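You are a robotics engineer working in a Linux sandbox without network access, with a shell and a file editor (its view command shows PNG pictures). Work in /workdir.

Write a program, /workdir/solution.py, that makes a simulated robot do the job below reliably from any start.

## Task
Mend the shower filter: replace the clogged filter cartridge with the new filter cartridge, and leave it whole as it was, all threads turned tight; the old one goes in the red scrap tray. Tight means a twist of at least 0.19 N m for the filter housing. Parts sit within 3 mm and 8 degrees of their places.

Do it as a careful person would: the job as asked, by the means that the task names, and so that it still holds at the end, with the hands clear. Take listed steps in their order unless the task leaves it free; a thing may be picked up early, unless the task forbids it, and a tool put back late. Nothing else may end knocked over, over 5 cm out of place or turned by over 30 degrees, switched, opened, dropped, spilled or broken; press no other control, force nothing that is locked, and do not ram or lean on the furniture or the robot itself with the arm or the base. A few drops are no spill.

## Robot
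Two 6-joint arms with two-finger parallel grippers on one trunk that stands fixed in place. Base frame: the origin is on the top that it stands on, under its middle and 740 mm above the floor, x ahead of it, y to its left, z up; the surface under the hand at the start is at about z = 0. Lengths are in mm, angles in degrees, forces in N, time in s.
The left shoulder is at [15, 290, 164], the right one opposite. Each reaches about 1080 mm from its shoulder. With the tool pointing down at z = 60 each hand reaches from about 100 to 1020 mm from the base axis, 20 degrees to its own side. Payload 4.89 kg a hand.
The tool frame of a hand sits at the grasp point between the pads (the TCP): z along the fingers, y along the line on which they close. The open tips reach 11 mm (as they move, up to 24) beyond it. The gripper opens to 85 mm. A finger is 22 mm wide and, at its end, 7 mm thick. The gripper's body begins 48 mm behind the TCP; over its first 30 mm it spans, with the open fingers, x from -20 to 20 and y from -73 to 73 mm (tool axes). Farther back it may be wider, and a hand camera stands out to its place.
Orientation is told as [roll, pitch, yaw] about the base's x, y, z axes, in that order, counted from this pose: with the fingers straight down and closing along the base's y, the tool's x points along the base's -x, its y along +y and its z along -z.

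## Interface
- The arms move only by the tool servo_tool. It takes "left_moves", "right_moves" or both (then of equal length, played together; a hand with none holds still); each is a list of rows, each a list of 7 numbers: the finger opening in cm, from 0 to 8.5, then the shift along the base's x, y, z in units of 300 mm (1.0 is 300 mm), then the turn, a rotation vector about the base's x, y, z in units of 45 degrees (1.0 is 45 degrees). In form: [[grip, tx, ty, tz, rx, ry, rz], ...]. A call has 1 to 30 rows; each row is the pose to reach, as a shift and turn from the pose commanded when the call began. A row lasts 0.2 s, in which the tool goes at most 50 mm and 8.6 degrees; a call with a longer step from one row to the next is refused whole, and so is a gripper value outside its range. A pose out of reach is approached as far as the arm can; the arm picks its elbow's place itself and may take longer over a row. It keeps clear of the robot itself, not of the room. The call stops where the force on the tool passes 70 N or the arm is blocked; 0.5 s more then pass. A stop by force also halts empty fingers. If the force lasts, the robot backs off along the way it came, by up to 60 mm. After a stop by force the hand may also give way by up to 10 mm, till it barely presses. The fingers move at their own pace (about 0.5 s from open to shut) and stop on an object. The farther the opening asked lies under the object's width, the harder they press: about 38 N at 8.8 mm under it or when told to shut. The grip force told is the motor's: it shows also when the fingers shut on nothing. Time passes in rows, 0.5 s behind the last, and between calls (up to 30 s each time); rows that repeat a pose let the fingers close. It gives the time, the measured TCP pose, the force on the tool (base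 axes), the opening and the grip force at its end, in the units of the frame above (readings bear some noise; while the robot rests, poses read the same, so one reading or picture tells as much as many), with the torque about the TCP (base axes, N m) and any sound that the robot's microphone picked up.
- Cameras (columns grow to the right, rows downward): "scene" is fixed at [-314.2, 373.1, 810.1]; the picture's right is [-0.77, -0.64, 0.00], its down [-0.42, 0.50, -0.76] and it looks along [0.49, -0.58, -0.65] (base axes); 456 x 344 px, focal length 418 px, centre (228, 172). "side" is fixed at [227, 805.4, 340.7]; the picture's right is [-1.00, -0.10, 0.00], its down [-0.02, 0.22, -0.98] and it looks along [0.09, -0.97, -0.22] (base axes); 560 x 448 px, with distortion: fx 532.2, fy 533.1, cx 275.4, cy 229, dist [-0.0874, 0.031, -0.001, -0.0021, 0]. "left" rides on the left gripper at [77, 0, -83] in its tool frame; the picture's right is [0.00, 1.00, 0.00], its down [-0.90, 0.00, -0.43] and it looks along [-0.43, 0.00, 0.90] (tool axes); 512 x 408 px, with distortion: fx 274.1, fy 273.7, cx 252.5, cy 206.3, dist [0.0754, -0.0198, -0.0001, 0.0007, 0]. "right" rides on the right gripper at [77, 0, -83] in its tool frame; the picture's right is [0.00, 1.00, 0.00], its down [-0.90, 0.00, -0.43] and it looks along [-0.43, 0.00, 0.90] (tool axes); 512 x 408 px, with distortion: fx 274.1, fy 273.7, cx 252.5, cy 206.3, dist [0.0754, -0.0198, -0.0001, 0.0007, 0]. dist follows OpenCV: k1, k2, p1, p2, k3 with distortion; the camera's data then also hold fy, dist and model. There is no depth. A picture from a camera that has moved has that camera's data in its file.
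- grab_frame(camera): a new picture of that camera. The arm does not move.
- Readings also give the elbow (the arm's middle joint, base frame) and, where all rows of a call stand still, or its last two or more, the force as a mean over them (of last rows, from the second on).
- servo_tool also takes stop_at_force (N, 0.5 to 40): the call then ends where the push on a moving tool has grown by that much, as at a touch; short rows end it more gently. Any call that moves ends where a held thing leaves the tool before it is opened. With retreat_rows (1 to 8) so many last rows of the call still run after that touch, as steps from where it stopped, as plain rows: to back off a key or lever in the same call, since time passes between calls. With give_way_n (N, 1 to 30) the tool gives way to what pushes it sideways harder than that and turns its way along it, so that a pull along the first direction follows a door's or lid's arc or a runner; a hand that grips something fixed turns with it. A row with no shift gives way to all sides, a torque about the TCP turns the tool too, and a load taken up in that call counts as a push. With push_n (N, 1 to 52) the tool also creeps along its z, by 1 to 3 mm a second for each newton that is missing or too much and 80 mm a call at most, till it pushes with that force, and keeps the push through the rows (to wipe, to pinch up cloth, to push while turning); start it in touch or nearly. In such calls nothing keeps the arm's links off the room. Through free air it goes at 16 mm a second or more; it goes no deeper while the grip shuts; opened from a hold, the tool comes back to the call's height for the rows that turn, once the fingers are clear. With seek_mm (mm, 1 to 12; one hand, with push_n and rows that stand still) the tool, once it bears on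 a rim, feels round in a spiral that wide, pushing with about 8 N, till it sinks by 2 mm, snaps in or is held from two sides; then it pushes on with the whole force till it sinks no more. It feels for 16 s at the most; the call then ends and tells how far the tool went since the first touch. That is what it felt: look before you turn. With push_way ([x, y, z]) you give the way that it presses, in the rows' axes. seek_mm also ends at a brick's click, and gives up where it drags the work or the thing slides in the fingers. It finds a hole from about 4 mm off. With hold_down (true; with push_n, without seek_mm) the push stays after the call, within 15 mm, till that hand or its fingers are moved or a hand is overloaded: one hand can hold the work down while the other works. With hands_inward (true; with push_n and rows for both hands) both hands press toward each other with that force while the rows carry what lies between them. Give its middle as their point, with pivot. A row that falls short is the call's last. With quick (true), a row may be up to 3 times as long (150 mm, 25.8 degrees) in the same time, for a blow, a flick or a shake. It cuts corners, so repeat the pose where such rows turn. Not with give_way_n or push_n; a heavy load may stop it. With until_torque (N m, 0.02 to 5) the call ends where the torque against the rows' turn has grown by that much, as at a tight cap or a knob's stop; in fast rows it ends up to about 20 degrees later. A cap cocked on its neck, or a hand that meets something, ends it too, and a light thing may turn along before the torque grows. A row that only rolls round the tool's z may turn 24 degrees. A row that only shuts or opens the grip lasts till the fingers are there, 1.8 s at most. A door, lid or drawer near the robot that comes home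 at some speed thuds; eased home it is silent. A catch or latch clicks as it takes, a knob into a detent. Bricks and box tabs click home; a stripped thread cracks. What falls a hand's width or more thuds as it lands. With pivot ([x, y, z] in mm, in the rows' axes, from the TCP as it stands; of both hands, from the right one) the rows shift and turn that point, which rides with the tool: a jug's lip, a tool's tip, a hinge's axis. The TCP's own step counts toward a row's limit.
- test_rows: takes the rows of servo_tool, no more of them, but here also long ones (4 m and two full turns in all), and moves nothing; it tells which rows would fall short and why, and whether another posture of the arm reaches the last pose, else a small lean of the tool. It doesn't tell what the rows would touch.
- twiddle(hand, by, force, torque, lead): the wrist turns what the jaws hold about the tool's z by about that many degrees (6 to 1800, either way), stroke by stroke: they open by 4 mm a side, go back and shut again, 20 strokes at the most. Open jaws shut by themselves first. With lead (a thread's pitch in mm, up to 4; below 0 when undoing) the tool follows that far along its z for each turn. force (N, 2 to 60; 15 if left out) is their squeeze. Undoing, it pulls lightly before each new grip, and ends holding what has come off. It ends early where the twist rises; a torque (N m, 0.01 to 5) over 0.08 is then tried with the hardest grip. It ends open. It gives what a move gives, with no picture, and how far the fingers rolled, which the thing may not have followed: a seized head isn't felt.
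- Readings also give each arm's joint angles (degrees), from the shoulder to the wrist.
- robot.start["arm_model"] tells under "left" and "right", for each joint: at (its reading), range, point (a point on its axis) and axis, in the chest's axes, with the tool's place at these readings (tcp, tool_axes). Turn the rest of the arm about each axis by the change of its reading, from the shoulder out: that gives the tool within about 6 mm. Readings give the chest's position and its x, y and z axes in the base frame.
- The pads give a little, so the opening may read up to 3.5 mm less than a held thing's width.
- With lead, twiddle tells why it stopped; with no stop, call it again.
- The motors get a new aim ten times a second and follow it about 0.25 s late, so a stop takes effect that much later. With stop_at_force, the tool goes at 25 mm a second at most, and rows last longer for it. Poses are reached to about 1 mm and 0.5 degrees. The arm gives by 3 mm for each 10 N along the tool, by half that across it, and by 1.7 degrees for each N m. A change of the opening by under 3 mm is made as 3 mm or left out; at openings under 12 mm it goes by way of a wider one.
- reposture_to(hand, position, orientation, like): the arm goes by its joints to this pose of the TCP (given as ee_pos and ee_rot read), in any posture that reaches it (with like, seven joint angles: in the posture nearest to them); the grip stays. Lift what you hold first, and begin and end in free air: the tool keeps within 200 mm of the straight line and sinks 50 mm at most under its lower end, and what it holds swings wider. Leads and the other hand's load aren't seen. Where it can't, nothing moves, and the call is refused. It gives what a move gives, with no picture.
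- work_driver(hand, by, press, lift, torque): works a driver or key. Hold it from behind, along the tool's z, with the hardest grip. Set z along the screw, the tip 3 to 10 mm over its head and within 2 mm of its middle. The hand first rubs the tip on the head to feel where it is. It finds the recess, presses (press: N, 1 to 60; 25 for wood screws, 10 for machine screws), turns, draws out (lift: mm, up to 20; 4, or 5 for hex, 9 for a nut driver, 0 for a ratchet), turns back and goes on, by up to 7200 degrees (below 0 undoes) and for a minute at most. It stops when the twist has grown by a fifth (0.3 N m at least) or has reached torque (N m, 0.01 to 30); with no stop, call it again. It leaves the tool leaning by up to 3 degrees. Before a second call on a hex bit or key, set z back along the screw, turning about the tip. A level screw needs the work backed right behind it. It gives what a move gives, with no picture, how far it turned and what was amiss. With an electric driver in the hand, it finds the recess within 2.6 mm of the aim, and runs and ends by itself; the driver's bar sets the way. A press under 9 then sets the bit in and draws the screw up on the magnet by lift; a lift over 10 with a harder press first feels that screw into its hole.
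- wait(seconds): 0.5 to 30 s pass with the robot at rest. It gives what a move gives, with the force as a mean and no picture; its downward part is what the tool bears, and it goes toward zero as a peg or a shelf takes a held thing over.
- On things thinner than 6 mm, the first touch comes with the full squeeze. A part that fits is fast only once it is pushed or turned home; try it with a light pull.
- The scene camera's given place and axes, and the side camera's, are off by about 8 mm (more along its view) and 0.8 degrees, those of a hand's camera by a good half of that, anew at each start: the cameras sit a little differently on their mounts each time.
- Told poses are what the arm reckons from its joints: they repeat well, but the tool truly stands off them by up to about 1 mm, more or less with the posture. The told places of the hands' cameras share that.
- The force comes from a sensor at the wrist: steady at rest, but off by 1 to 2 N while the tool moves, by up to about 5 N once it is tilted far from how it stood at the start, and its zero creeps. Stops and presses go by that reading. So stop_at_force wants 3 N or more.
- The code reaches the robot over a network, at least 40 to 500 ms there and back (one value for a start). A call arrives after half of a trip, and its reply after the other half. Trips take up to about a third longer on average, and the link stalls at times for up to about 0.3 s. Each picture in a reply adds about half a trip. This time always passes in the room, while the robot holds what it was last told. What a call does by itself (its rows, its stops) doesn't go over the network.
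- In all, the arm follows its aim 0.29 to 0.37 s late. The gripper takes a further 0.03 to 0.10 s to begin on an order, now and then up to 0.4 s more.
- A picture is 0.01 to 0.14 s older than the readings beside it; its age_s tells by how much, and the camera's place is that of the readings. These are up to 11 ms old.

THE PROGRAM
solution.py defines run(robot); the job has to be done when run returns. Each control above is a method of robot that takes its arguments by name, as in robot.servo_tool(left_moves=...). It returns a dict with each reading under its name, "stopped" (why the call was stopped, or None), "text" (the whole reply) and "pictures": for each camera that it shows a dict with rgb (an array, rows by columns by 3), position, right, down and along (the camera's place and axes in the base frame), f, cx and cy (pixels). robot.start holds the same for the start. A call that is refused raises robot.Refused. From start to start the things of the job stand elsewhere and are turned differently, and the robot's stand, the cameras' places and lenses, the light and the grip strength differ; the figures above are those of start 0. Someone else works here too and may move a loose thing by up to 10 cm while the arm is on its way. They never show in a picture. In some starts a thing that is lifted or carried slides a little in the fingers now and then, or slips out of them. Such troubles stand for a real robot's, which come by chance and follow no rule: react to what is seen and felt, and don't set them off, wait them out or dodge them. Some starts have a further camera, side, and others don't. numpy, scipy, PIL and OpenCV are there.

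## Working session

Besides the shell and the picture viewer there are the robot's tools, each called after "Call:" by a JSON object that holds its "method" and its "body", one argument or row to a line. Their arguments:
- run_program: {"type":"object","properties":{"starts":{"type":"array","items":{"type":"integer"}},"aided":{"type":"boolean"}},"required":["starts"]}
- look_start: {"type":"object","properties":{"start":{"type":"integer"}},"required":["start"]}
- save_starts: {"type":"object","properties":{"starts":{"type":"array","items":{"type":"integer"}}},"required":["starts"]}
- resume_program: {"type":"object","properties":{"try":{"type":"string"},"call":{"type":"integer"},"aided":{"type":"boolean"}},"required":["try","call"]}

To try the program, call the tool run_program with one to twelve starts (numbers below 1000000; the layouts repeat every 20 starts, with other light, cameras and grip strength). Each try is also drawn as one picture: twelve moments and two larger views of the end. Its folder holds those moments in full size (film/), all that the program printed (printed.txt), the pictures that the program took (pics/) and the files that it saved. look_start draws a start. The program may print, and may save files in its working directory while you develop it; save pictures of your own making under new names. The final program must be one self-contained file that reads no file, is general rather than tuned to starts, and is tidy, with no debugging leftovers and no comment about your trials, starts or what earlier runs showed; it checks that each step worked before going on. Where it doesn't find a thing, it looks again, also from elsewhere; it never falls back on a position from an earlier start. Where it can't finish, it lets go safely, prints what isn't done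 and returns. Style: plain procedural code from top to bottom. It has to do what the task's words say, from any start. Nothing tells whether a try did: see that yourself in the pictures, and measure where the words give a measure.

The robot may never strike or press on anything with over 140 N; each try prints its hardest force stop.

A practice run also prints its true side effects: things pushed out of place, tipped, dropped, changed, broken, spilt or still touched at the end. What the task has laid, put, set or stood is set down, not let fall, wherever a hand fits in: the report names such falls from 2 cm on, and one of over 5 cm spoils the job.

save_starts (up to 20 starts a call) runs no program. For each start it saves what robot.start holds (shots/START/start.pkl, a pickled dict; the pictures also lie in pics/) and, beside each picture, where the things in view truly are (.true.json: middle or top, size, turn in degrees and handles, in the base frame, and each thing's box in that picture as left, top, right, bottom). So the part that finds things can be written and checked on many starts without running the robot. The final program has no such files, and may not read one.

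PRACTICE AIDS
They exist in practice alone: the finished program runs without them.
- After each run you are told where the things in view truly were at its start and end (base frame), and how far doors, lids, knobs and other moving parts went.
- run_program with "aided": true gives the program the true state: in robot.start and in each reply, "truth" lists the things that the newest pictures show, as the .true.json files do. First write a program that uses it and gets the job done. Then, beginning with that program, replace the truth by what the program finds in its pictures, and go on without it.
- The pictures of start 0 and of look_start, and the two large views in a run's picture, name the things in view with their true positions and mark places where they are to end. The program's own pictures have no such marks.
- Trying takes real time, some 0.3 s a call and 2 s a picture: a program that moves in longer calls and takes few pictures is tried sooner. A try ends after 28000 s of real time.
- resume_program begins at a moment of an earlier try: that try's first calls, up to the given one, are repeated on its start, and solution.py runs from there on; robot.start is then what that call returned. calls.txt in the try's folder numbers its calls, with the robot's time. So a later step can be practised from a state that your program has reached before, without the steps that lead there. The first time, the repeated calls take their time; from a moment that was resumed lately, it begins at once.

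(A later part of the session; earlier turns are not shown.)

```bash
cd /workdir && ls && ls dev runs | head -100 && sed -n 1,330p dev/main.py
```

```text
dev
pics
runs
shots
solution.py
start0
dev:
aided.py
base.py
cal.pkl
cam.py
data.py
exp1.py
geo.py
geo2.py
main.py
mont.py
mot.py
ov.py
pm.py
prof.py
t1.py
t2.py
t3.py
t4.py
t5.py
t6.py
t7.py
vis.py

runs:
002_start0
003_start0
004_start0
005_start0
006_start0
007_start0
008_start9
009_start9
010_start1
010_start2
010_start3
010_start4
010_start5
010_start6
011_start10
011_start11
011_start12
011_start13
011_start14
011_start15
011_start16
011_start17
011_start18
011_start19
011_start7
011_start8
012_start102
012_start109
012_start113
"""Replaces the shower filter's cartridge, with the right arm and its hand camera.

Lengths are in mm and angles in degrees. A hand pose is [x, y, z, pitch, yaw], the jaws closing on a level line.
A round part's place is the middle of its foot followed by its axis; a flat thing's place is [x, y, heading].
"""
from types import SimpleNamespace

import cv2
import numpy as np
from scipy.optimize import least_squares
from scipy.spatial.transform import Rotation as Rot

HOUSING, CAP, OLD, NEW = 'housing', 'strainer cap', 'clogged cartridge', 'new cartridge'
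BLOCK, TRAY, LEAFLET = 'filter block', 'scrap tray', 'leaflet'
FILTER, TABLE = 'filter', 'table'

# Heights count from the part's foot: grasp is the TCP's in a grip from above, waist is where a slanted grip holds,
# skin is where its colour is checked. seat is the height of the foot when the part is set on the filter.
# A ring is (radius, height, the end it shows from, whether it shows from the side); a wall is (radius, from, to).
CARTRIDGE = dict(
    radius=21, height=80, seat=50, grasp=76, waist=46, shut=32, open=66, skin=36,
    rings=[(6.9, 80, 1, 1), (20.8, 72, 1, 1), (20.8, 63, 0, 1), (20.8, 9, 0, 1), (21, 0.5, -1, 1)],
    walls=[(20.8, 0, 72), (6.9, 72, 80)])
PARTS = {
    CAP: dict(
        radius=21, height=13, seat=122, grasp=24, waist=6.5, shut=37, open=62, skin=9, colour='blue',
        rings=[(14.7, 13, 1, 0), (20.8, 11.3, 1, 1), (21, 0.5, -1, 1)],
        walls=[(21, 0, 12)]),
    OLD: dict(CARTRIDGE, colour='brown'),
    HOUSING: dict(
        radius=29, height=96, seat=71, grasp=76, waist=58, shut=44, open=76, skin=80, colour='any',
        rings=[(9.4, 96, 1, 0), (13.3, 96, 1, 1), (24.9, 80, 1, 1), (27.7, 77, 1, 1), (26.7, 15.7, 0, 1),
               (29.1, 13.5, 0, 1), (28.6, 0.5, -1, 1)],
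        walls=[(28.9, 0, 14), (27.3, 16, 77), (13.3, 80, 96)]),
    NEW: dict(CARTRIDGE, colour='grey'),
}
FLATS = {
    BLOCK: dict(colour='brown', solid=True, step=7, headings=np.arange(-90, 90, 10), least=0.35,
                corners=[(-45, -55, 22.7), (45, -55, 22.7), (45, 55, 22.7), (-45, 55, 22.7)]),
    TRAY: dict(colour='red', solid=True, step=10, headings=np.arange(-90, 90, 10), least=0.35,
               corners=[(-74, -54, 30), (74, -54, 30), (74, 54, 30), (-74, 54, 30)]),
    LEAFLET: dict(colour='grey', solid=False, step=14, headings=np.arange(-60, 61, 4), least=0.2,
                  corners=[(0, -210, 0), (77, -210, 133), (77, 210, 133), (0, 210, 0)]),
}
LAYER = {OLD: 0, NEW: 0, CAP: 1, HOUSING: 2}
HOUSING_HOME, THREAD_PITCH, TIGHT = 62, 3, 0.33
TRAY_FLOOR, TRAY_HALF = 4, (73, 53)

UP = np.array([0.0, 0.0, 1.0])
SIDE = {'left': 1, 'right': -1}
ARM_BASE, WRIST_OFFSET = np.array([60.0, 420.0]), 133
WORK_MIDDLE, WORK_RADIUS = np.array([300.0, 0.0]), 480
LOOKOUTS = np.array([[230, -170, 420, 0, 0], [230, 110, 420, 0, 0], [400, -30, 420, 0, 170], [280, 120, 420, 0, 90],
                     [330, 280, 420, 0, 0], [280, -120, 420, 0, -90], [380, -320, 420, 0, 0]], float)
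HOVER, MATCH, TRIES = 85, 0.45, 8


class Stuck(Exception):
    pass


def unit(v):
    return v / np.maximum(np.linalg.norm(v, axis=-1, keepdims=True), 1e-9)


def level(heading):
    return np.array([np.cos(np.radians(heading)), np.sin(np.radians(heading)), 0.0])


def wrapped(angle):
    return (angle + 180) % 360 - 180


def disc(centre, radius, step):
    line = np.arange(-(radius // step), radius // step + 1) * step
    grid = np.stack(np.meshgrid(line, line), -1).reshape(-1, 2)
    return grid[np.linalg.norm(grid, axis=1) <= radius] + centre[:2]


def combine(firsts, seconds):
    return np.c_[np.repeat(firsts, len(seconds), 0), np.tile(seconds, (len(firsts), 1))].astype(float)


# ---------------------------------------------------------------- moving

def here(job, hand='right'):
    """The hand's pose, its yaw counted on past 180 as far as the wrist is wound."""
    _, pitch, yaw = job.reading[hand + '_ee_rot']
    joints = job.reading[hand + '_joint angles']
    wound = SIDE[hand] * (joints[6] - joints[0])
    return np.r_[job.reading[hand + '_ee_pos'], pitch, wound + wrapped(yaw - wound)]


def tool_now(job, hand='right'):
    return Rot.from_euler('xyz', job.reading[hand + '_ee_rot'], degrees=True) * Rot.from_rotvec([0, np.pi, 0])


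def tool_of(pose):
    return Rot.from_euler('yz', pose[..., 3:] + [180, 0], degrees=True)


def raised(pose, dz):
    return pose + [0, 0, dz, 0, 0]


def bearing(point, hand='right'):
    """The yaw that has the wrist in the middle of its range at this point."""
    x, y = point[0] - ARM_BASE[0], point[1] - SIDE[hand] * ARM_BASE[1]
    return np.degrees(np.arctan2(y, x) + SIDE[hand] * np.arcsin(min(1, WRIST_OFFSET / np.hypot(x, y))))


def finger_reach(opening):
    return 24 - 13 * (opening / 85) ** 2.6


def split(start, goals, step, turn):
    poses = [start]
    for goal in goals:
        way = goal - poses[-1]
        count = int(np.ceil(max(1, np.linalg.norm(way[:3]) / step, np.linalg.norm(way[3:]) / turn)))
        poses += list(np.linspace(poses[-1], goal, count + 1)[1:])
    return np.array(poses[1:])


def rows_for(job, origin, tool, poses, hand='right'):
    rows, last = [], np.zeros(3)
    for pose in poses:
        turn = (tool_of(pose) * tool.inv()).as_rotvec(degrees=True)
        last = min(turn, turn - 360 * unit(turn), key=lambda v: np.linalg.norm(v - last))
        rows.append([job.grip[hand] / 10, *((pose[:3] - origin) / 300).tolist(), *(last / 45).tolist()])
    return {hand + '_moves': rows}


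def move(job, *goals, step=45, hand='right', **options):
    """Goes through the poses; False if the move was stopped."""
    poses = split(here(job, hand), goals, step, 7.5)
    origin, tool = here(job, hand)[:3], tool_now(job, hand)
    for first in range(0, len(poses), 30):
        batch = poses[first:first + 30]
        job.reading = job.robot.servo_tool(**rows_for(job, origin, tool, batch, hand), **options)
        if job.reading['stopped']:
            return False
        origin, tool = batch[-1, :3], tool_of(batch[-1])
    return True


def spin(job, degrees, count, **options):
    """Turns the hand about the vertical in so many rows; False if the turn was stopped."""
    rows = [[job.grip['right'] / 10, 0, 0, 0, 0, 0, float(degrees) * (i + 1) / count / 45] for i in range(count)]
    job.reading = job.robot.servo_tool(right_moves=rows, **options)
    return not job.reading['stopped']


def jaws(job, opening):
    job.grip['right'] = opening
    spin(job, 0, 1)


def gripping(job):
    return job.reading['right_grasp_force'] > 3 or job.reading['right_opening'] > job.grip['right'] + 3


def park_left_arm(job):
    """Swings the left arm out to its own side."""
    start = here(job, 'left')
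    angle = bearing(start, 'left')
    out = np.sqrt(max(0, np.hypot(*(start[:2] - ARM_BASE)) ** 2 - WRIST_OFFSET ** 2))
    way = [np.r_[start[:2], max(start[2], 400), 0, start[4]]]
    for t in np.linspace(0, 1, 13)[1:]:
        swing = angle + (120 - angle) * t
        place = level(swing) * (out + (400 - out) * min(1, 3 * t)) + level(swing - 90) * WRIST_OFFSET
        way.append(np.r_[ARM_BASE + place[:2], 400, 0, start[4] + (120 - start[4]) * t])
    if not move(job, *way, hand='left'):
        raise Stuck('the left arm was stopped on its way to the side')


# ---------------------------------------------------------------- keeping clear

def seen_from(place, points):
    """Points in the axes of a flat thing."""
    offset = points[..., :2] - place[:2]
    return offset @ level(place[2])[:2], offset @ level(place[2] + 90)[:2]


def outside(place, half, points):
    """How far points lie outside a rectangle on the table; below zero inside."""
    x, y = np.abs(seen_from(place, points))
    x, y = x - half[0], y - half[1]
    return np.hypot(np.maximum(x, 0), np.maximum(y, 0)) + np.minimum(np.maximum(x, y), 0)


def gaps(job, points, skip=()):
    """The distance from each point to the nearest known thing."""
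    z = points[..., 2]
    posts = [((0, 0), 70, 130), (ARM_BASE, 80, 150), (ARM_BASE * [1, -1], 80, 150)]
    prisms = [(np.linalg.norm(points[..., :2] - at, axis=-1) - radius, z - top) for at, radius, top in posts]
    for name, place in job.places.items():
        if name in skip:
            continue
        if name == BLOCK:
            prisms.append((outside(place, (45, 72), points), z - 24))
            prisms.append((np.linalg.norm(points[..., :2] - place[:2], axis=-1) - 34, z - 74))
        elif name == TRAY:
            prisms.append((np.abs(outside(place, TRAY_HALF, points)) - 3, z - 30))
        elif name == LEAFLET:
            x, y = seen_from(place, points)
            prisms.append((np.abs(y) - 210, np.max([0.5 * z - 0.87 * x, x - 193, z - 265], 0)))
        else:
            along = (points - place[:3]) @ place[3:]
            across = np.linalg.norm(points - place[:3] - along[..., None] * place[3:], axis=-1)
            prisms.append((across - PARTS[name]['radius'], np.maximum(-along, along - PARTS[name]['height'])))
    return np.min([np.hypot(np.maximum(a, 0), np.maximum(b, 0)) + np.minimum(np.maximum(a, b), 0)
                   for a, b in prisms], 0)


def hand_balls(poses, opening):
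    """Middles and radii of balls that cover the hand at each pose, the two fingertips first."""
    half = opening / 2
    balls = [(0, side * y, z, r) for y, z, r in [(half + 4, 12, 11), (half + 10, -10, 14), (half / 2 + 32, -35, 18),
                                                 (52, -63, 22)] for side in (1, -1)]
    balls = np.array(balls + [(0, 0, -95, 45), (85, 0, -93, 32), (0, 0, -160, 45), (0, 0, -215, 50), (0, 0, -280, 90)])
    return poses[:, None, :3] + balls[:, :3] @ tool_of(poses).as_matrix().transpose(0, 2, 1), balls[:, 3]


def choose(job, poses, costs, opening, skip):
    """The index of the cheapest pose that has room and that the arm reaches from above, or None."""
    middles, radii = hand_balls(poses, opening)
    room = np.minimum((gaps(job, middles, skip) - radii).min(1), (middles[..., 2] - radii)[:, 4:].min(1) + 10)
    costs = costs - np.minimum(room, 30) + 0.02 * np.abs(poses[:, 4] - here(job)[4])
    for i in [i for i in np.argsort(costs) if room[i] > 1][:80]:
        way = split(here(job), [*crossing(job, raised(poses[i], HOVER)), poses[i]], 150, 60)
        if job.robot.test_rows(**rows_for(job, here(job)[:3], tool_now(job), way))['text'].startswith('every row'):
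            return i
    return None


def crossing(job, goal):
    """The two ends of the lowest level path to above the goal that clears everything."""
    start = here(job)
    for z in np.arange(max(start[2], goal[2]), 500, 10):
        ends = [np.r_[pose[:2], z, pose[3:]] for pose in (start, goal)]
        poses = split(ends[0], ends, 20, 15)
        middles, radii = hand_balls(poses, job.grip['right'])
        if job.hold:
            part = PARTS[job.hold.name]
            feet, axes = np.split(np.array([held_place(pose, job.hold.lie) for pose in poses])[:, None], 2, -1)
            middles = np.concatenate([middles, feet + axes * [[[10], [part['height'] - 10]]]], 1)
            radii = np.r_[radii, part['radius'], part['radius']]
        if (np.minimum(gaps(job, middles), middles[..., 2] - PARTS[HOUSING]['height']) - radii).min() > 3:
            break
    return ends


def travel_over(job, goal):
    """Rises and crosses to above the goal."""
    up, over = crossing(job, goal)
    return move(job, up, step=20 if job.hold else 45) and move(job, over, step=30 if job.hold else 45)


def travel(job, goal):
    return travel_over(job, goal) and move(job, goal)


# ---------------------------------------------------------------- pictures

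def look(job):
    """A picture of the hand camera, free of distortion and in shares of the table's colour."""
    job.reading = job.robot.wait(seconds=0.5)
    picture = job.robot.grab_frame(camera='right')['pictures']['right']
    rgb = picture['rgb'].astype(np.float32)
    if job.table_colour is None:
        job.table_colour = np.median(rgb[:len(rgb) * 3 // 5].reshape(-1, 3), 0)
    focal, centre = np.array([picture['f'], picture.get('fy', picture['f'])]), np.array([picture['cx'], picture['cy']])
    lens = np.r_[np.c_[np.diag(focal), centre], [UP]]
    maps = cv2.initUndistortRectifyMap(lens, np.array(picture.get('dist', [0] * 5), float), None, lens,
                                       rgb.shape[1::-1], cv2.CV_32FC1)
    img = cv2.remap(rgb / job.table_colour, *maps, cv2.INTER_CUBIC, borderMode=cv2.BORDER_REPLICATE)
    view = aimed(dict(img=np.maximum(img, 0.01), focal=focal, centre=centre,
                      told_eye=np.array(picture['position'], float),
                      told_axes=np.array([picture['right'], picture['down'], picture['along']], float).T), job.mount)
    view['free'] = without_fingers(job, view, cv2.remap(np.ones_like(rgb[..., 0]), *maps, cv2.INTER_NEAREST))
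    return view


def aimed(view, mount):
    """The view with its camera shifted and turned on its mount."""
    return dict(view, eye=view['told_eye'] + view['told_axes'] @ mount[:3],
                axes=view['told_axes'] @ Rot.from_rotvec(mount[3:6], degrees=True).as_matrix())


def pixels(view, points):
    local = (points - view['eye']) @ view['axes']
    return view['centre'] + view['focal'] * local[..., :2] / np.maximum(local[..., 2:], 1)


def sample(img, uv):
    grid = uv.reshape(-1, uv.shape[-2], 2).astype(np.float32)
    return cv2.remap(img, grid, None, cv2.INTER_LINEAR).reshape(uv.shape[:-1] + img.shape[2:])


def without_fingers(job, view, mask):
    half, tip = job.reading['right_opening'] / 2, finger_reach(job.reading['right_opening'])
    for side in (1, -1):
        for piece in ([(12, half, tip + 1), (12, half + 9, tip + 1), (12, half, -18), (14, half + 14, -18)],
                      [(14, half + 2, -18), (16, half + 20, -20), (18, 74, -42), (18, 74, -60), (18, half / 2, -60)]):
            corners = [(front * x, side * y, z) for x, y, z in piece for front in (1, -1)]
            uv = pixels(view, here(job)[:3] + tool_now(job).apply(corners))
            cv2.fillConvexPoly(mask, cv2.convexHull(np.round(uv).astype(np.int32)), 0)
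    return cv2.erode(mask, np.ones((3, 3)), borderValue=0)


def colour_mask(view, colour):
    r, g, b = cv2.split(cv2.GaussianBlur(view['img'], (0, 0), 1))
    warm, yellow = (r - b) / (r + b), (g - b) / (r + b)
    masks = {'any': g > 0, 'blue': warm < -0.18, 'grey': np.abs(warm) < 0.14,
             'brown': (warm > 0.17) & (yellow > 0.25 * warm), 'red': (warm > 0.25) & (yellow < 0.2 * warm)}
    return masks[colour].astype(np.float32)


def edge_field(view, name, blur):
    """Edge normals, about 1 long on a clear edge: pointing into a flat thing, at twice their angle for a part."""
    if name in PARTS or name == LEAFLET:
        img = 2 * np.sqrt(view['img'])
    else:
        img = colour_mask(view, FLATS[name]['colour'])
    img = cv2.GaussianBlur(img, (0, 0), blur)
    gx, gy = (np.atleast_3d(cv2.Sobel(img, cv2.CV_32F, *way)) * (blur + 0.5) / 8 for way in ((1, 0), (0, 1)))
    xx, yy, xy = (gx * gx).mean(2), (gy * gy).mean(2), (gx * gy).mean(2)
    if name in PARTS:
        return np.dstack([xx - yy, 2 * xy]) / (xx + yy + 0.025 ** 2)[..., None]
```

```bash
cd /workdir && sed -n 330,650p dev/main.py
```

```text
        return np.dstack([xx - yy, 2 * xy]) / (xx + yy + 0.025 ** 2)[..., None]
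    return np.dstack([gx.mean(2), gy.mean(2)]) / np.sqrt(xx + yy + 0.08 ** 2)[..., None]


def blur_for(view, point, mm):
    return max(0.7, mm * view['focal'][0] / np.linalg.norm(view['eye'] - point))


# ---------------------------------------------------------------- outlines

def round_outline(part, places, eye):
    """Points on the edges that the eye sees, the piece of edge that each stands for, and points for the colour."""
    foot, axis = places[:, None, :3], unit(places[:, None, 3:])
    above = ((eye - foot) * axis).sum(-1, keepdims=True)
    near = eye - foot - above * axis
    graze = np.minimum(part['radius'] / np.linalg.norm(near, axis=-1, keepdims=True), 1)
    near = unit(near)
    side = np.cross(axis, near)
    points, pieces = [], []
    for radius, height, end, wall in part['rings']:
        count = int(radius * 0.6) + 8
        span = np.where(end * (above - height) > 0, np.pi, wall * np.arccos(graze))
        turn = span * ((2 * np.arange(count)[:, None] + 1) / count - 1)
        points.append(foot + height * axis + radius * (np.cos(turn) * near + np.sin(turn) * side))
        pieces.append((np.cos(turn) * side - np.sin(turn) * near) * 2 * radius * span / count)
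    for radius, low, high in part['walls']:
        count = int((high - low) / 9) + 2
        heights = low + (high - low) * (np.arange(count)[:, None] + 0.5) / count
        for flank in (side, -side):
            points.append(foot + heights * axis + radius * (graze * near + np.sqrt(1 - graze ** 2) * flank))
            pieces.append(np.repeat(axis * (graze < 1) * (high - low) / count, count, 1))
    turn = np.linspace(0, 2 * np.pi, 10, endpoint=False)[:, None]
    skin = foot + part['skin'] * axis + 0.85 * part['radius'] * (np.cos(turn) * near + np.sin(turn) * side)
    return np.concatenate(points, 1), np.concatenate(pieces, 1), skin


def flat_outline(flat, places, eye):
    """As round_outline; where a solid thing shows a wall, its outline runs along that wall's foot."""
    corners = np.array(flat['corners'], float)
    sides = np.roll(corners, -1, 0) - corners
    rim = (corners[:, None] + sides[:, None] * np.linspace(0.08, 0.92, 16)[:, None]).reshape(-1, 3)
    turn = Rot.from_rotvec(places[:, 2:] * UP, degrees=True).as_matrix().transpose(0, 2, 1)
    shift = places[:, None] * [1, 1, 0]
    points, pieces = rim @ turn + shift, np.repeat(sides / 16, 16, 0) @ turn
    if flat['solid']:
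        points[..., 2] *= np.cross(pieces, eye - points)[..., 2] > 0
    return points, pieces, (0.88 * rim[::3] + 0.12 * corners.mean(0)) @ turn + shift


def trace(view, name, places):
    """The outline in the picture for each place: points, normals, lengths of their pieces, and colour points."""
    outline, shape = (round_outline, PARTS[name]) if name in PARTS else (flat_outline, FLATS[name])
    points, pieces, skin = outline(shape, places, view['eye'])
    uv = pixels(view, points)
    along = (pixels(view, points + 0.01 * pieces) - uv) * 100
    return uv, unit(along[..., ::-1] * [1, -1]), np.linalg.norm(along, axis=-1), pixels(view, skin)


def scores(views, name, places, mm):
    """How well, up to 1, the thing at each place fits the views that show it best, give or take mm."""
    result = np.zeros((len(views), len(places)))
    middle = places.mean(0)[:3] * [1, 1, name in PARTS]
    for row, view in zip(result, views):
        colour = colour_mask(view, {**PARTS, **FLATS}[name]['colour']) * view['free']
        field = edge_field(view, name, blur_for(view, middle, mm))
        for first in range(0, len(places), 2000):
            uv, normal, length, skin = trace(view, name, places[first:first + 2000])
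            if name in PARTS:
                normal = np.stack([normal[..., 0] ** 2 - normal[..., 1] ** 2, 2 * normal.prod(-1)], -1)
            seen = length * sample(view['free'], uv)
            edges = ((sample(field, uv) * normal).sum(-1) * seen).sum(1) / np.maximum(seen.sum(1), 0.7 * length.sum(1))
            coloured = (sample(colour, skin).sum(1) + 0.1) / (sample(view['free'], skin).sum(1) + 0.2)
            row[first:first + 2000] = edges * np.minimum(coloured / 0.6, 1)
    return np.sort(result, 0)[-2 if name in PARTS else -3:].mean(0)


def nearest_edges(view, name, place, reach):
    """The edge point nearest to each outline point, with the outline's normal scaled by how clear that edge is."""
    uv, normal, length, _ = (a[0] for a in trace(view, name, place[None]))
    offsets = np.arange(-reach - 1, reach + 1.1, 0.5)
    profile = sample(cv2.GaussianBlur(view['img'], (0, 0), 0.7), uv[:, None] + offsets[:, None] * normal[:, None])
    slope = (profile[:, 4:] - profile[:, :-4]) / 2
    slope = np.linalg.norm(slope, axis=-1) if name in PARTS else np.maximum(slope[..., 0] - slope[..., 2], 0)
    offsets = offsets[2:-2]
    best = np.clip(np.argmax(slope * (1 - 0.5 * (offsets / reach) ** 2), 1), 1, len(offsets) - 2)
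    before, peak, after = (slope[np.arange(len(uv)), best + k] for k in (-1, 0, 1))
    fine = np.clip(0.25 * (before - after) / np.minimum(before - 2 * peak + after, -1e-6), -0.5, 0.5)
    weight = peak ** 2 / (peak ** 2 + 0.03 ** 2) * (peak >= 0.9 * np.maximum(before, after))
    weight *= sample(view['free'], uv) * np.minimum(length / 4, 1)
    return uv + (offsets[best] + fine)[:, None] * normal, normal * np.sqrt(weight)[:, None]


def misses(view, name, place, edges, normals):
    return ((trace(view, name, place[None])[0][0] - edges) * normals).sum(1)


def fit(views, name, place, ways):
    """Shifts a part's place along the ways, each as long as it is likely, till its outline lies on the edges."""
    x = np.zeros(len(ways))
    for mm in (2.5, 1.5, 1, 1):
        found = [(view, nearest_edges(view, name, place + x @ ways, max(2, blur_for(view, place[:3], mm))))
                 for view in views]
        x = least_squares(lambda x: np.concatenate([misses(v, name, place + x @ ways, *e) for v, e in found] + [x]),
                          x, loss='soft_l1', f_scale=0.4, max_nfev=8).x
    place = place + x @ ways
    return np.r_[place[:3], unit(place[3:])]


def best_match(views, name, places, ways, mm, fits=3):
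    """Fits the part from the most promising of the places; gives the best place and its score."""
    rough, starts = scores(views, name, places, mm), []
    for i in np.argsort(-rough)[:400]:
        apart = all(np.linalg.norm((places[i] - other) * [1, 1, 1, 20, 20, 20]) > 4 * mm for other in starts)
        if not starts or (apart and len(starts) < fits and rough[i] > 0.7 * rough.max()):
            starts.append(places[i])
    fitted = np.array([fit(views, name, place, ways) for place in starts])
    fine = scores(views, name, fitted, 0.5)
    return fitted[fine.argmax()], fine.max()


# ---------------------------------------------------------------- finding things

SLIDES = np.diag([10, 10, 0, 0, 0, 0.0])[:2]
ANY_WAY = np.diag([10, 10, 4, 0.1, 0.1, 0.1])


def on_filter(job, name):
    place = job.places.get(name)
    return place is not None and place[2] > 40 and np.linalg.norm(place[:2] - job.places[BLOCK][:2]) < 16


def floor_under(job, points):
    if TRAY not in job.places:
        return np.zeros(points.shape[:-1])
    return TRAY_FLOOR * (outside(job.places[TRAY], TRAY_HALF, points) < 0)


def middle_of(name, place):
    return place[:3] + place[3:] * PARTS[name]['height'] / 2


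def find_flat(views, name, centre=WORK_MIDDLE, radius=WORK_RADIUS, headings=None):
    flat = FLATS[name]
    spots = disc(centre, radius, flat['step'])
    if flat['solid']:
        near = [sample(cv2.dilate(colour_mask(v, flat['colour']), np.ones((41, 41))),
                       pixels(v, combine(spots, [[25]]))) for v in views]
        spots = np.r_[spots[np.sum(near, 0) > 1], [centre[:2]]]
    places = combine(spots, np.c_[flat['headings'] if headings is None else headings])
    place = places[scores(views, name, places, flat['step'] / 2).argmax()]
    places = combine(disc(place, flat['step'] * 1.2, flat['step'] / 4), np.c_[place[2] + np.arange(-7, 8)])
    fine = scores(views, name, places, flat['step'] / 4)
    return places[fine.argmax()] if fine.max() > flat['least'] else None


def resting_places(job, views, name):
    """Where the part could be: on the filter, or standing, upended or lying wherever the table isn't bare."""
    part = PARTS[name]
    spots = combine(disc(WORK_MIDDLE, WORK_RADIUS, 4), [[15]])
    spots = spots[gaps(job, spots, [name]) > 3]
    busy = 0
    for view in views:
        strength = np.linalg.norm(edge_field(view, name, 1), axis=-1) * view['free']
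        uv = pixels(view, spots).reshape(-1, 1, 2)
        busy += np.concatenate([sample(cv2.blur(strength, (21, 21)), uv[i:i + 30000])[:, 0]
                                for i in range(0, len(uv), 30000)]) > 0.2
    spots = spots[busy >= 2]
    spots[:, 2] = floor_under(job, spots)
    lies = [np.r_[0, 0, 0, UP], np.r_[UP * part['height'], -UP]]
    lies += [np.r_[UP * part['radius'] - level(h) * part['height'] / 2, level(h)] for h in range(0, 360, 15)]
    loose = (np.pad(spots, ((0, 0), (0, 3)))[:, None] + lies).reshape(-1, 6)
    stacked = combine(disc(job.places[BLOCK], 9, 3), [np.r_[part['seat'] + dz, UP] for dz in range(-9, 27, 3)])
    return np.r_[loose, stacked]


def came_to_rest(job, name, place):
    """The place, set square on its floor if it is nearly so."""
    half, middle = PARTS[name]['height'] / 2, middle_of(name, place)
    square = np.r_[middle[:2], floor_under(job, middle) + half]
    if abs(place[5]) > 0.985 and abs(middle[2] - square[2]) < 5:
        axis = UP * np.sign(place[5])
        return np.r_[square - axis * half, axis]
    return place


def search(job, views, name):
    place, score = best_match(views, name, resting_places(job, views, name), ANY_WAY, 2, fits=10)
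    return came_to_rest(job, name, place) if score > MATCH else None


def still_there(job, views, name, radius, mm):
    """The part's place, if it is within the radius of where it was last seen."""
    place = job.places[name]
    found, score = best_match(views, name, combine(disc(place, radius, 1.5 * mm), [place[2:]]), SLIDES, mm)
    return found if score > MATCH else None


def covered(job, name):
    return on_filter(job, name) and any(on_filter(job, other) for other in PARTS if LAYER[other] > LAYER[name])


def look_round(job, views=(), least=2):
    """Brings the places of the tray and of all uncovered loose parts up to date, from as many lookouts as it takes."""
    views, found = list(views), {job.hold.name} if job.hold else set()
    for lookout in [None] + list(LOOKOUTS[len(views):]):
        if lookout is not None:
            travel(job, lookout)
            views.append(look(job))
        if len(views) < least:
            continue
        if TRAY not in found:
            tray = job.places.get(TRAY)
            tray = find_flat(views, TRAY, *([] if tray is None else [tray, 130]))
            if tray is not None:
                job.places[TRAY] = tray
                found.add(TRAY)
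        for name in [n for n in PARTS if n in job.places and n not in found and not covered(job, n)]:
            if still_there(job, views, name, 4, 1.5) is not None:
                found.add(name)
            elif len(views) > 2:
                del job.places[name]
        for name in [n for n in PARTS if n not in job.places and n not in found and len(views) > 2]:
            place = search(job, views, name)
            if place is not None:
                job.places[name] = place
                job.done.discard(name)
                found.add(name)
        if TRAY in found and all(name in found or covered(job, name) for name in PARTS):
            return


def calibrate(job, views, near_views):
    """Finds how the camera sits on its mount, and the filter's axis, from the block's top and the housing's rims."""
    guess = np.r_[np.zeros(6), job.places[BLOCK]]
    spread = np.r_[5, 5, 9, 0.5, 0.5, 0.5, 30, 30, 10]
    x = np.r_[job.mount, job.places[BLOCK]]

    def place_of(name, x):
        return x[6:] if name == BLOCK else np.r_[x[6:8], HOUSING_HOME, UP]

    for reach in (6, 4, 2.5, 2.5) if near_views else (12, 7, 4, 2.5):
        found = []
        for view, name in [(v, BLOCK) for v in views + near_views] + [(v, HOUSING) for v in near_views]:
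            view = aimed(view, x)
            edges, normals = nearest_edges(view, name, place_of(name, x), reach)
            if name == BLOCK:
                rim, brown = flat_outline(FLATS[BLOCK], x[None, 6:], view['eye'])[0][0], colour_mask(view, 'brown')
                sight = rim + (view['eye'] - rim) * np.linspace(0, 125, 14)[:, None, None] / view['eye'][2]
                clear = (rim[:, 2] > 0) & (np.linalg.norm(sight[..., :2] - x[6:8], axis=-1).min(0) > 33)
                clear &= sample(brown, edges + 3 * unit(normals)) > sample(brown, edges - 3 * unit(normals)) + 0.5
                normals = normals * clear[:, None]
            found.append((view, name, edges, normals))
        x = least_squares(lambda x: np.concatenate([misses(aimed(v, x), n, place_of(n, x), *e) for v, n, *e in found]
                                                   + [0.3 * (x - guess) / spread]),
                          x, loss='soft_l1', f_scale=0.3, x_scale=spread, max_nfev=30).x
    job.mount, job.places[BLOCK], job.places[HOUSING] = x[:6], x[6:], place_of(HOUSING, x)
    if scores([aimed(v, x) for v in near_views or views], HOUSING, job.places[HOUSING][None], 1.5)[0] < 0.35:
        raise Stuck('the housing was not seen on the filter block')


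def survey(job):
    """Finds the filter, trains the camera on it, and finds the other things."""
    views, block = [], None
    move(job, np.r_[here(job)[:2], LOOKOUTS[0, 2], here(job)[3:]])
    for lookout in LOOKOUTS:
        if block is None:
            move(job, lookout)
            views.append(look(job))
            block = find_flat(views, BLOCK) if len(views) > 2 else None
    if block is None:
        raise Stuck('the filter was not found')
    job.places[BLOCK] = block
    leaflet = find_flat(views, LEAFLET)
    if leaflet is not None:
        job.places[LEAFLET] = leaflet
    yaw, above = bearing(block), []
    for turn, z in ((135, 320), (45, 230), (-45, 320), (-135, 230)):
        travel(job, np.r_[block[:2] + 45 * level(yaw + turn)[:2], z, 0, yaw + turn])
        above.append(look(job))
    calibrate(job, views + above, [])
    near = []
    if not reach_round_housing(job, yaw + 30):
        raise Stuck('the hand was stopped on its way to the housing')
    for turn in (0, -180):
        spin(job, turn, 1 - turn // 20)
        near.append(look(job))
    calibrate(job, views + above, near)
    for name in (OLD, CAP):
        job.places[name] = np.r_[job.places[BLOCK][:2], PARTS[name]['seat'], UP]
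    look_round(job, [aimed(view, job.mount) for view in views])


# ---------------------------------------------------------------- taking and putting

def lie_in_hand(pose, place):
    """A part's foot along the tool's x and z, and its axis's lean about the closing line against the tool."""
    foot = tool_of(pose).inv().apply(place[:3] - pose[:3])
    return np.array([foot[0], foot[2], np.degrees(np.arctan2(place[3:] @ level(pose[4]), place[5])) - pose[3]])


def held_place(pose, lie):
    lean = np.radians(pose[3] + lie[2])
    return np.r_[pose[:3] + tool_of(pose).apply([lie[0], 0, lie[1]]), np.sin(lean) * level(pose[4]) + np.cos(lean) * UP]


def off_the_floor(pose, floor, opening):
    """The pose, raised if need be so that the fingertips stay over the floor."""
    pitch = np.radians(pose[3])
    tips = pose[2] - finger_reach(opening) * np.cos(pitch) - 11 * abs(np.sin(pitch))
    return raised(pose, max(0, floor + 2 - tips))


def plan_grasp(job, name):
    """The hand's pose, and the pitch at which the part is to be set down: upright, or on its side if it is upended."""
    part, place = PARTS[name], job.places[name]
    foot, axis = place[:3], place[3:]
    yaws = np.arange(0, 360, 15)
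    if np.hypot(*axis[:2]) > 0.1:
        yaws = np.degrees(np.arctan2(axis[1], axis[0])) + np.array([0, 180])
    options = []
    for yaw in bearing(foot) + wrapped(yaws - bearing(foot)):
```

```bash
cd /workdir && sed -n 650,960p dev/main.py
```

```text
    for yaw in bearing(foot) + wrapped(yaws - bearing(foot)):
        lean = np.degrees(np.arctan2(axis @ level(yaw), axis[2]))
        turns = [0] if name == OLD and abs(lean) > 25 else [lean] if abs(lean) < 135 else [90, -90]
        for turn, slant in [(turn, slant) for turn in turns for slant in (0, 30, -35, 45, 60, 75)]:
            pose = np.r_[foot + part['grasp'] * axis, turn + slant, yaw]
            if slant or abs(lean) > 25:
                pose[:3] = foot + part['waist'] * axis - 12 * tool_of(pose).apply(UP)
            if -36 < pose[3] < 61 and abs(yaw - bearing(foot)) < 176:
                options.append(np.r_[off_the_floor(pose, floor_under(job, foot), 2 * part['radius']), slant])
    options = np.reshape(options, (-1, 6))
    skip = [name] + [other for other in PARTS if on_filter(job, name) and on_filter(job, other)]
    best = choose(job, options[:, :5], np.abs(options[:, 5]), part['open'], skip) if len(options) else None
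    if best is None:
        raise Stuck(f'the hand has no way to grip the {name}')
    return options[best, :5], options[best, 5]


def take(job, name):
    """Grips the part, looking on the way whether it is still there."""
    part = PARTS[name]
    if name == HOUSING and on_filter(job, name) and job.places[name][2] < part['seat'] + 3:
        return unscrew(job)
    jaws(job, part['open'])
    pose, pitch = plan_grasp(job, name)
    if not travel(job, raised(pose, HOVER)):
        return False
    for radius in (14, 6):
        place = still_there(job, [look(job)], name, radius, 1)
        if place is None:
            return False
        pose[:2] += place[:2] - job.places[name][:2]
        job.places[name] = place
        if here(job)[2] > pose[2] + 50:
            move(job, raised(pose, 50), step=20)
        if not move(job, pose, pose, step=5, stop_at_force=8):
            return False
    return close_on(job, name, pitch)


def close_on(job, name, pitch=0):
    jaws(job, PARTS[name]['shut'])
    if not gripping(job):
        jaws(job, PARTS[name]['open'])
        return False
    job.hold = SimpleNamespace(name=name, lie=lie_in_hand(here(job), job.places.pop(name)), pitch=pitch)
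    job.done.discard(name)
    job.housing_turn -= here(job)[4] * (name == HOUSING)
    return True


def open_up(job):
    """Lets go where the hand is."""
    name = job.hold.name
    if gripping(job):
        job.places[name] = held_place(here(job), job.hold.lie)
    job.housing_turn += here(job)[4] * (name == HOUSING)
    job.hold = None
    jaws(job, PARTS[name]['open'])


def check_lie(job):
    """Looks whether the part has slid or tipped between the fingers."""
    pose, hold, view = here(job), job.hold, look(job)
    tool, place = tool_of(pose), held_place(pose, hold.lie)
    pad = pose[:3] + tool.apply([0, 0, 10])
    closing, places = tool.apply([0, 1, 0]), []
    for tip in np.arange(-16, 17, 2):
        turn = Rot.from_rotvec(closing * tip, degrees=True)
        places += [np.r_[pad + turn.apply(place[:3] - pad) + tool.apply([x, 0, z]), turn.apply(place[3:])]
                   for x, z in disc(np.array([0, 3]), 10.5, 1.5)]
    ways = np.r_[np.c_[tool.apply(np.diag([3, 1, 3])), np.zeros((3, 3))],
                 [0.05 * np.r_[np.cross(closing, place[:3] - pad), np.cross(closing, place[3:])]]]
    found, score = best_match([view], hold.name, np.array(places), ways, 1)
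    change = lie_in_hand(pose, found) - hold.lie
    change[2] = wrapped(change[2])
    if score > MATCH and (np.abs(change) > [1.5, 2, 2.5]).any():
        hold.lie = hold.lie + change
        hold.pitch -= change[2]


def put_pose(job, spot, yaw):
    """The hand's pose that has the held part resting on the spot."""
    part, pose = PARTS[job.hold.name], np.array([0, 0, 0, job.hold.pitch, yaw], float)
    place = held_place(pose, job.hold.lie)
    half = abs(place[5]) * part['height'] / 2 + np.hypot(*place[3:5]) * part['radius']
    pose[:3] = spot + half * UP - middle_of(job.hold.name, place)
    return pose


def free_spots(job):
    """Roomy spots on the table near the filter, the best first."""
    spots = combine(combine(np.c_[110:500:15], np.c_[-330:331:15]), [[0]])
    room = np.minimum(gaps(job, spots + 10 * UP), 95) - 1000 * floor_under(job, spots)
    room -= 0.1 * np.linalg.norm(spots[:, :2] - job.places[BLOCK][:2], axis=1)
    room -= 1000 * (np.linalg.norm(spots[:, :2] - ARM_BASE * [1, -1], axis=1) < 300)
    best = []
    while len(best) < 6:
        best.append(spots[room.argmax()])
        room -= 1000 * (np.linalg.norm(spots - best[-1], axis=1) < 60)
    return best


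def plan_put(job, where):
    """The spot for the held part and the hand's yaw there, or None."""
    name, skip = job.hold.name, []
    if where == FILTER:
        spots, skip = [np.r_[job.places[BLOCK][:2], PARTS[name]['seat']]], [n for n in PARTS if on_filter(job, n)]
    else:
        spots = [np.r_[job.places[TRAY][:2], TRAY_FLOOR]] if where == TRAY else free_spots(job)
    as_it_was = where == FILTER and name == HOUSING
    yaws = np.arange(0, 360, 15) + (-job.housing_turn if as_it_was else here(job)[4])
    options = [(spot, yaw, 8 * rank + as_it_was * abs(wrapped(yaw + job.housing_turn)) * 2)
               for rank, spot in enumerate(spots) for yaw in bearing(spot) + wrapped(yaws - bearing(spot))]
    poses = np.array([off_the_floor(put_pose(job, spot, yaw), spot[2], 42) for spot, yaw, _ in options])
    best = choose(job, poses, np.array([option[2] for option in options]), PARTS[name]['open'], skip)
    return None if best is None else options[best][:2]


def lower(job, pose):
    """Sinks to the pose or to the first touch; gives how far above the pose the hand has stopped."""
    if move(job, raised(pose, 10), step=5, stop_at_force=4):
        move(job, raised(pose, -5), step=2.5, stop_at_force=4)
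    return here(job)[2] - pose[2]


def put(job, where):
    """Carries the held part to the filter, the tray or a free spot and sets it down; False if it isn't set there."""
    name, plan = job.hold.name, plan_put(job, where)
    if plan is None:
        return False
    spot, yaw = plan
    beside = put_pose(job, spot, yaw)
    if where == FILTER:
        beside[:3] += 60 * level(yaw + 90) * np.sign(level(yaw + 90) @ (here(job)[:3] - spot))
    if not (travel_over(job, beside) and gripping(job)):
        return False
    check_lie(job)
    pose = off_the_floor(put_pose(job, spot, yaw), spot[2], 42) if where != FILTER else put_pose(job, spot, yaw)
    if not travel_over(job, pose):
        return False
    high = lower(job, pose)
    if where == FILTER and gripping(job):
        spin(job, 0, 8, push_n=8, give_way_n=1)
        if here(job)[2] - pose[2] > 3 and gripping(job):
            spin(job, 0, 3, push_n=8, seek_mm=4)
        high = here(job)[2] - pose[2]
    if high > 12 or not gripping(job):
        return False
    open_up(job)
    return inspect(job, name, where)


def inspect(job, name, where):
    """Draws the open hand up and sees, from two heights, whether the part rests as it should."""
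    views = [look(job)]
    move(job, raised(here(job), HOVER), step=20)
    views.append(look(job))
    place = job.places[name]
    places = combine(disc(place, 4.5, 1.5), [place[2:] + [dz, 0, 0, 0] for dz in np.arange(-12, 4, 1.5)])
    place, score = best_match(views, name, places, ANY_WAY, 1)
    if score < MATCH:
        del job.places[name]
        return False
    job.places[name] = came_to_rest(job, name, place)
    if where == FILTER:
        off = place[:3] - np.r_[job.places[BLOCK][:2], PARTS[name]['seat']]
        return np.hypot(*off[:2]) < 2.7 and off[2] < 2.2 and np.hypot(*place[3:5]) < 0.09
    return True


def transfer(job, name, where):
    """Brings the part to the filter, to the tray or off the filter, finding it anew after any mishap."""
    for attempt in range(TRIES):
        if attempt or job.hands_on:
            look_round(job, least=2 + min(attempt, 1))
        job.hands_on = True
        if where == FILTER and not all(below in job.done for below in (NEW, CAP) if LAYER[below] < LAYER[name]):
            return False
        if name not in job.places:
            continue
        if where == TABLE and not on_filter(job, name):
            return True
        if where == TRAY and name in job.done and floor_under(job, middle_of(name, job.places[name])):
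            return True
        if not take(job, name):
            continue
        there = where if where == TRAY or abs(job.hold.pitch) + abs(job.hold.lie[2]) < 20 else TABLE
        if put(job, there) and there == where:
            if where != TABLE:
                job.done.add(name)
            if where != TRAY:
                return True
        set_down_anywhere(job)
    raise Stuck(f'the {name} could not be moved' if name in job.places else f'the {name} was not found')


def set_down_anywhere(job):
    """Frees the hand if it still holds a part."""
    for _ in range(3):
        if job.hold and gripping(job) and not put(job, TABLE) and job.hold and gripping(job):
            look_round(job)
    if job.hold:
        if gripping(job):
            lower(job, np.r_[here(job)[:2], 25, here(job)[3:]])
        open_up(job)


# ---------------------------------------------------------------- the thread

def reach_round_housing(job, yaw):
    pose = np.r_[job.places[BLOCK][:2], job.places[HOUSING][2] + PARTS[HOUSING]['grasp'], 0, yaw]
    jaws(job, 85)
    if np.linalg.norm(here(job)[:3] - pose[:3]) > 10 and not travel(job, raised(pose, 45)):
        return False
    return move(job, pose, pose, step=5, stop_at_force=8)


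def unscrew(job):
    """Turns the housing stroke by stroke till a light pull lifts it; it is then in the hand."""
    if not reach_round_housing(job, bearing(job.places[BLOCK]) - 150):
        return False
    for _ in range(8):
        if not close_on(job, HOUSING):
            return False
        turned = spin(job, 300, 15, push_n=4, push_way=[0, 0, 1])
        if turned and move(job, raised(here(job), 6), step=2, stop_at_force=6) and gripping(job):
            job.hold.lie = np.array([0, PARTS[HOUSING]['grasp'], 0.0])
            return True
        open_up(job)
        if not turned:
            return False
        spin(job, -300, 13)
    raise Stuck('the housing does not come off')


def screw_home(job):
    """Runs the housing down its thread, slowly at the end, and turns it tight; False if it isn't home and tight."""
    yaw, tight = bearing(job.places[BLOCK]) + 150, False
    to_go = 360 * (min(job.places[HOUSING][2], PARTS[HOUSING]['seat']) - HOUSING_HOME) / THREAD_PITCH
    if not reach_round_housing(job, yaw):
        return False
    for _ in range(7):
        zero = job.reading['right_moment'][2]
        if not close_on(job, HOUSING):
            return False
        if to_go > 400:
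            runs = spin(job, -300, 20, push_n=4, until_torque=0.2)
        else:
            runs = all(spin(job, -100, 30, push_n=4, until_torque=0.15) for _ in range(3))
        for _ in range(0 if runs else 12):
            if not tight:
                spin(job, -2, 2)
                tight = job.reading['right_moment'][2] - zero > TIGHT
        to_go -= yaw - here(job)[4]
        open_up(job)
        if tight:
            break
        spin(job, yaw - here(job)[4], 15)
        move(job, np.r_[job.places[BLOCK][:2], here(job)[2], 0, yaw])
    return inspect(job, HOUSING, FILTER) and tight and job.places[HOUSING][2] < HOUSING_HOME + 2


# ---------------------------------------------------------------- the job

def assemble(job):
    """Stacks the parts on the head; a part that is knocked off on the way is put on again first."""
    for _ in range(3):
        for name in (NEW, CAP, HOUSING):
            if name not in job.done:
                for above in (HOUSING, CAP):
                    if LAYER[above] > LAYER[name] and on_filter(job, above):
                        transfer(job, above, TABLE)
                transfer(job, name, FILTER)
        if HOUSING in job.done and screw_home(job):
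            return
        job.done.discard(HOUSING)
    raise Stuck('the housing is not home and tight')


def run(robot):
    job = SimpleNamespace(robot=robot, reading=robot.start, grip={'left': 85, 'right': 85}, mount=np.zeros(6),
                          table_colour=None, places={}, hold=None, done=set(), housing_turn=0, hands_on=False)
    steps = ['unscrew the housing', 'take off the strainer cap', 'put the clogged cartridge in the tray',
             'fit the new cartridge, the cap and the housing']
    try:
        park_left_arm(job)
        survey(job)
        for name, where in ((HOUSING, TABLE), (CAP, TABLE), (OLD, TRAY)):
            transfer(job, name, where)
            steps.pop(0)
        assemble(job)
        steps = ['see that the clogged cartridge is still in the tray']
        transfer(job, OLD, TRAY)
        print('The filter is mended and tight, and the clogged cartridge is in the tray.')
    except (Stuck, robot.Refused) as reason:
        print(f'Stopped: {reason}. Not done: {"; ".join(steps)}.')
        set_down_anywhere(job)
        jaws(job, 85)
        move(job, np.r_[here(job)[:2], LOOKOUTS[0, 2], here(job)[3:]])
```

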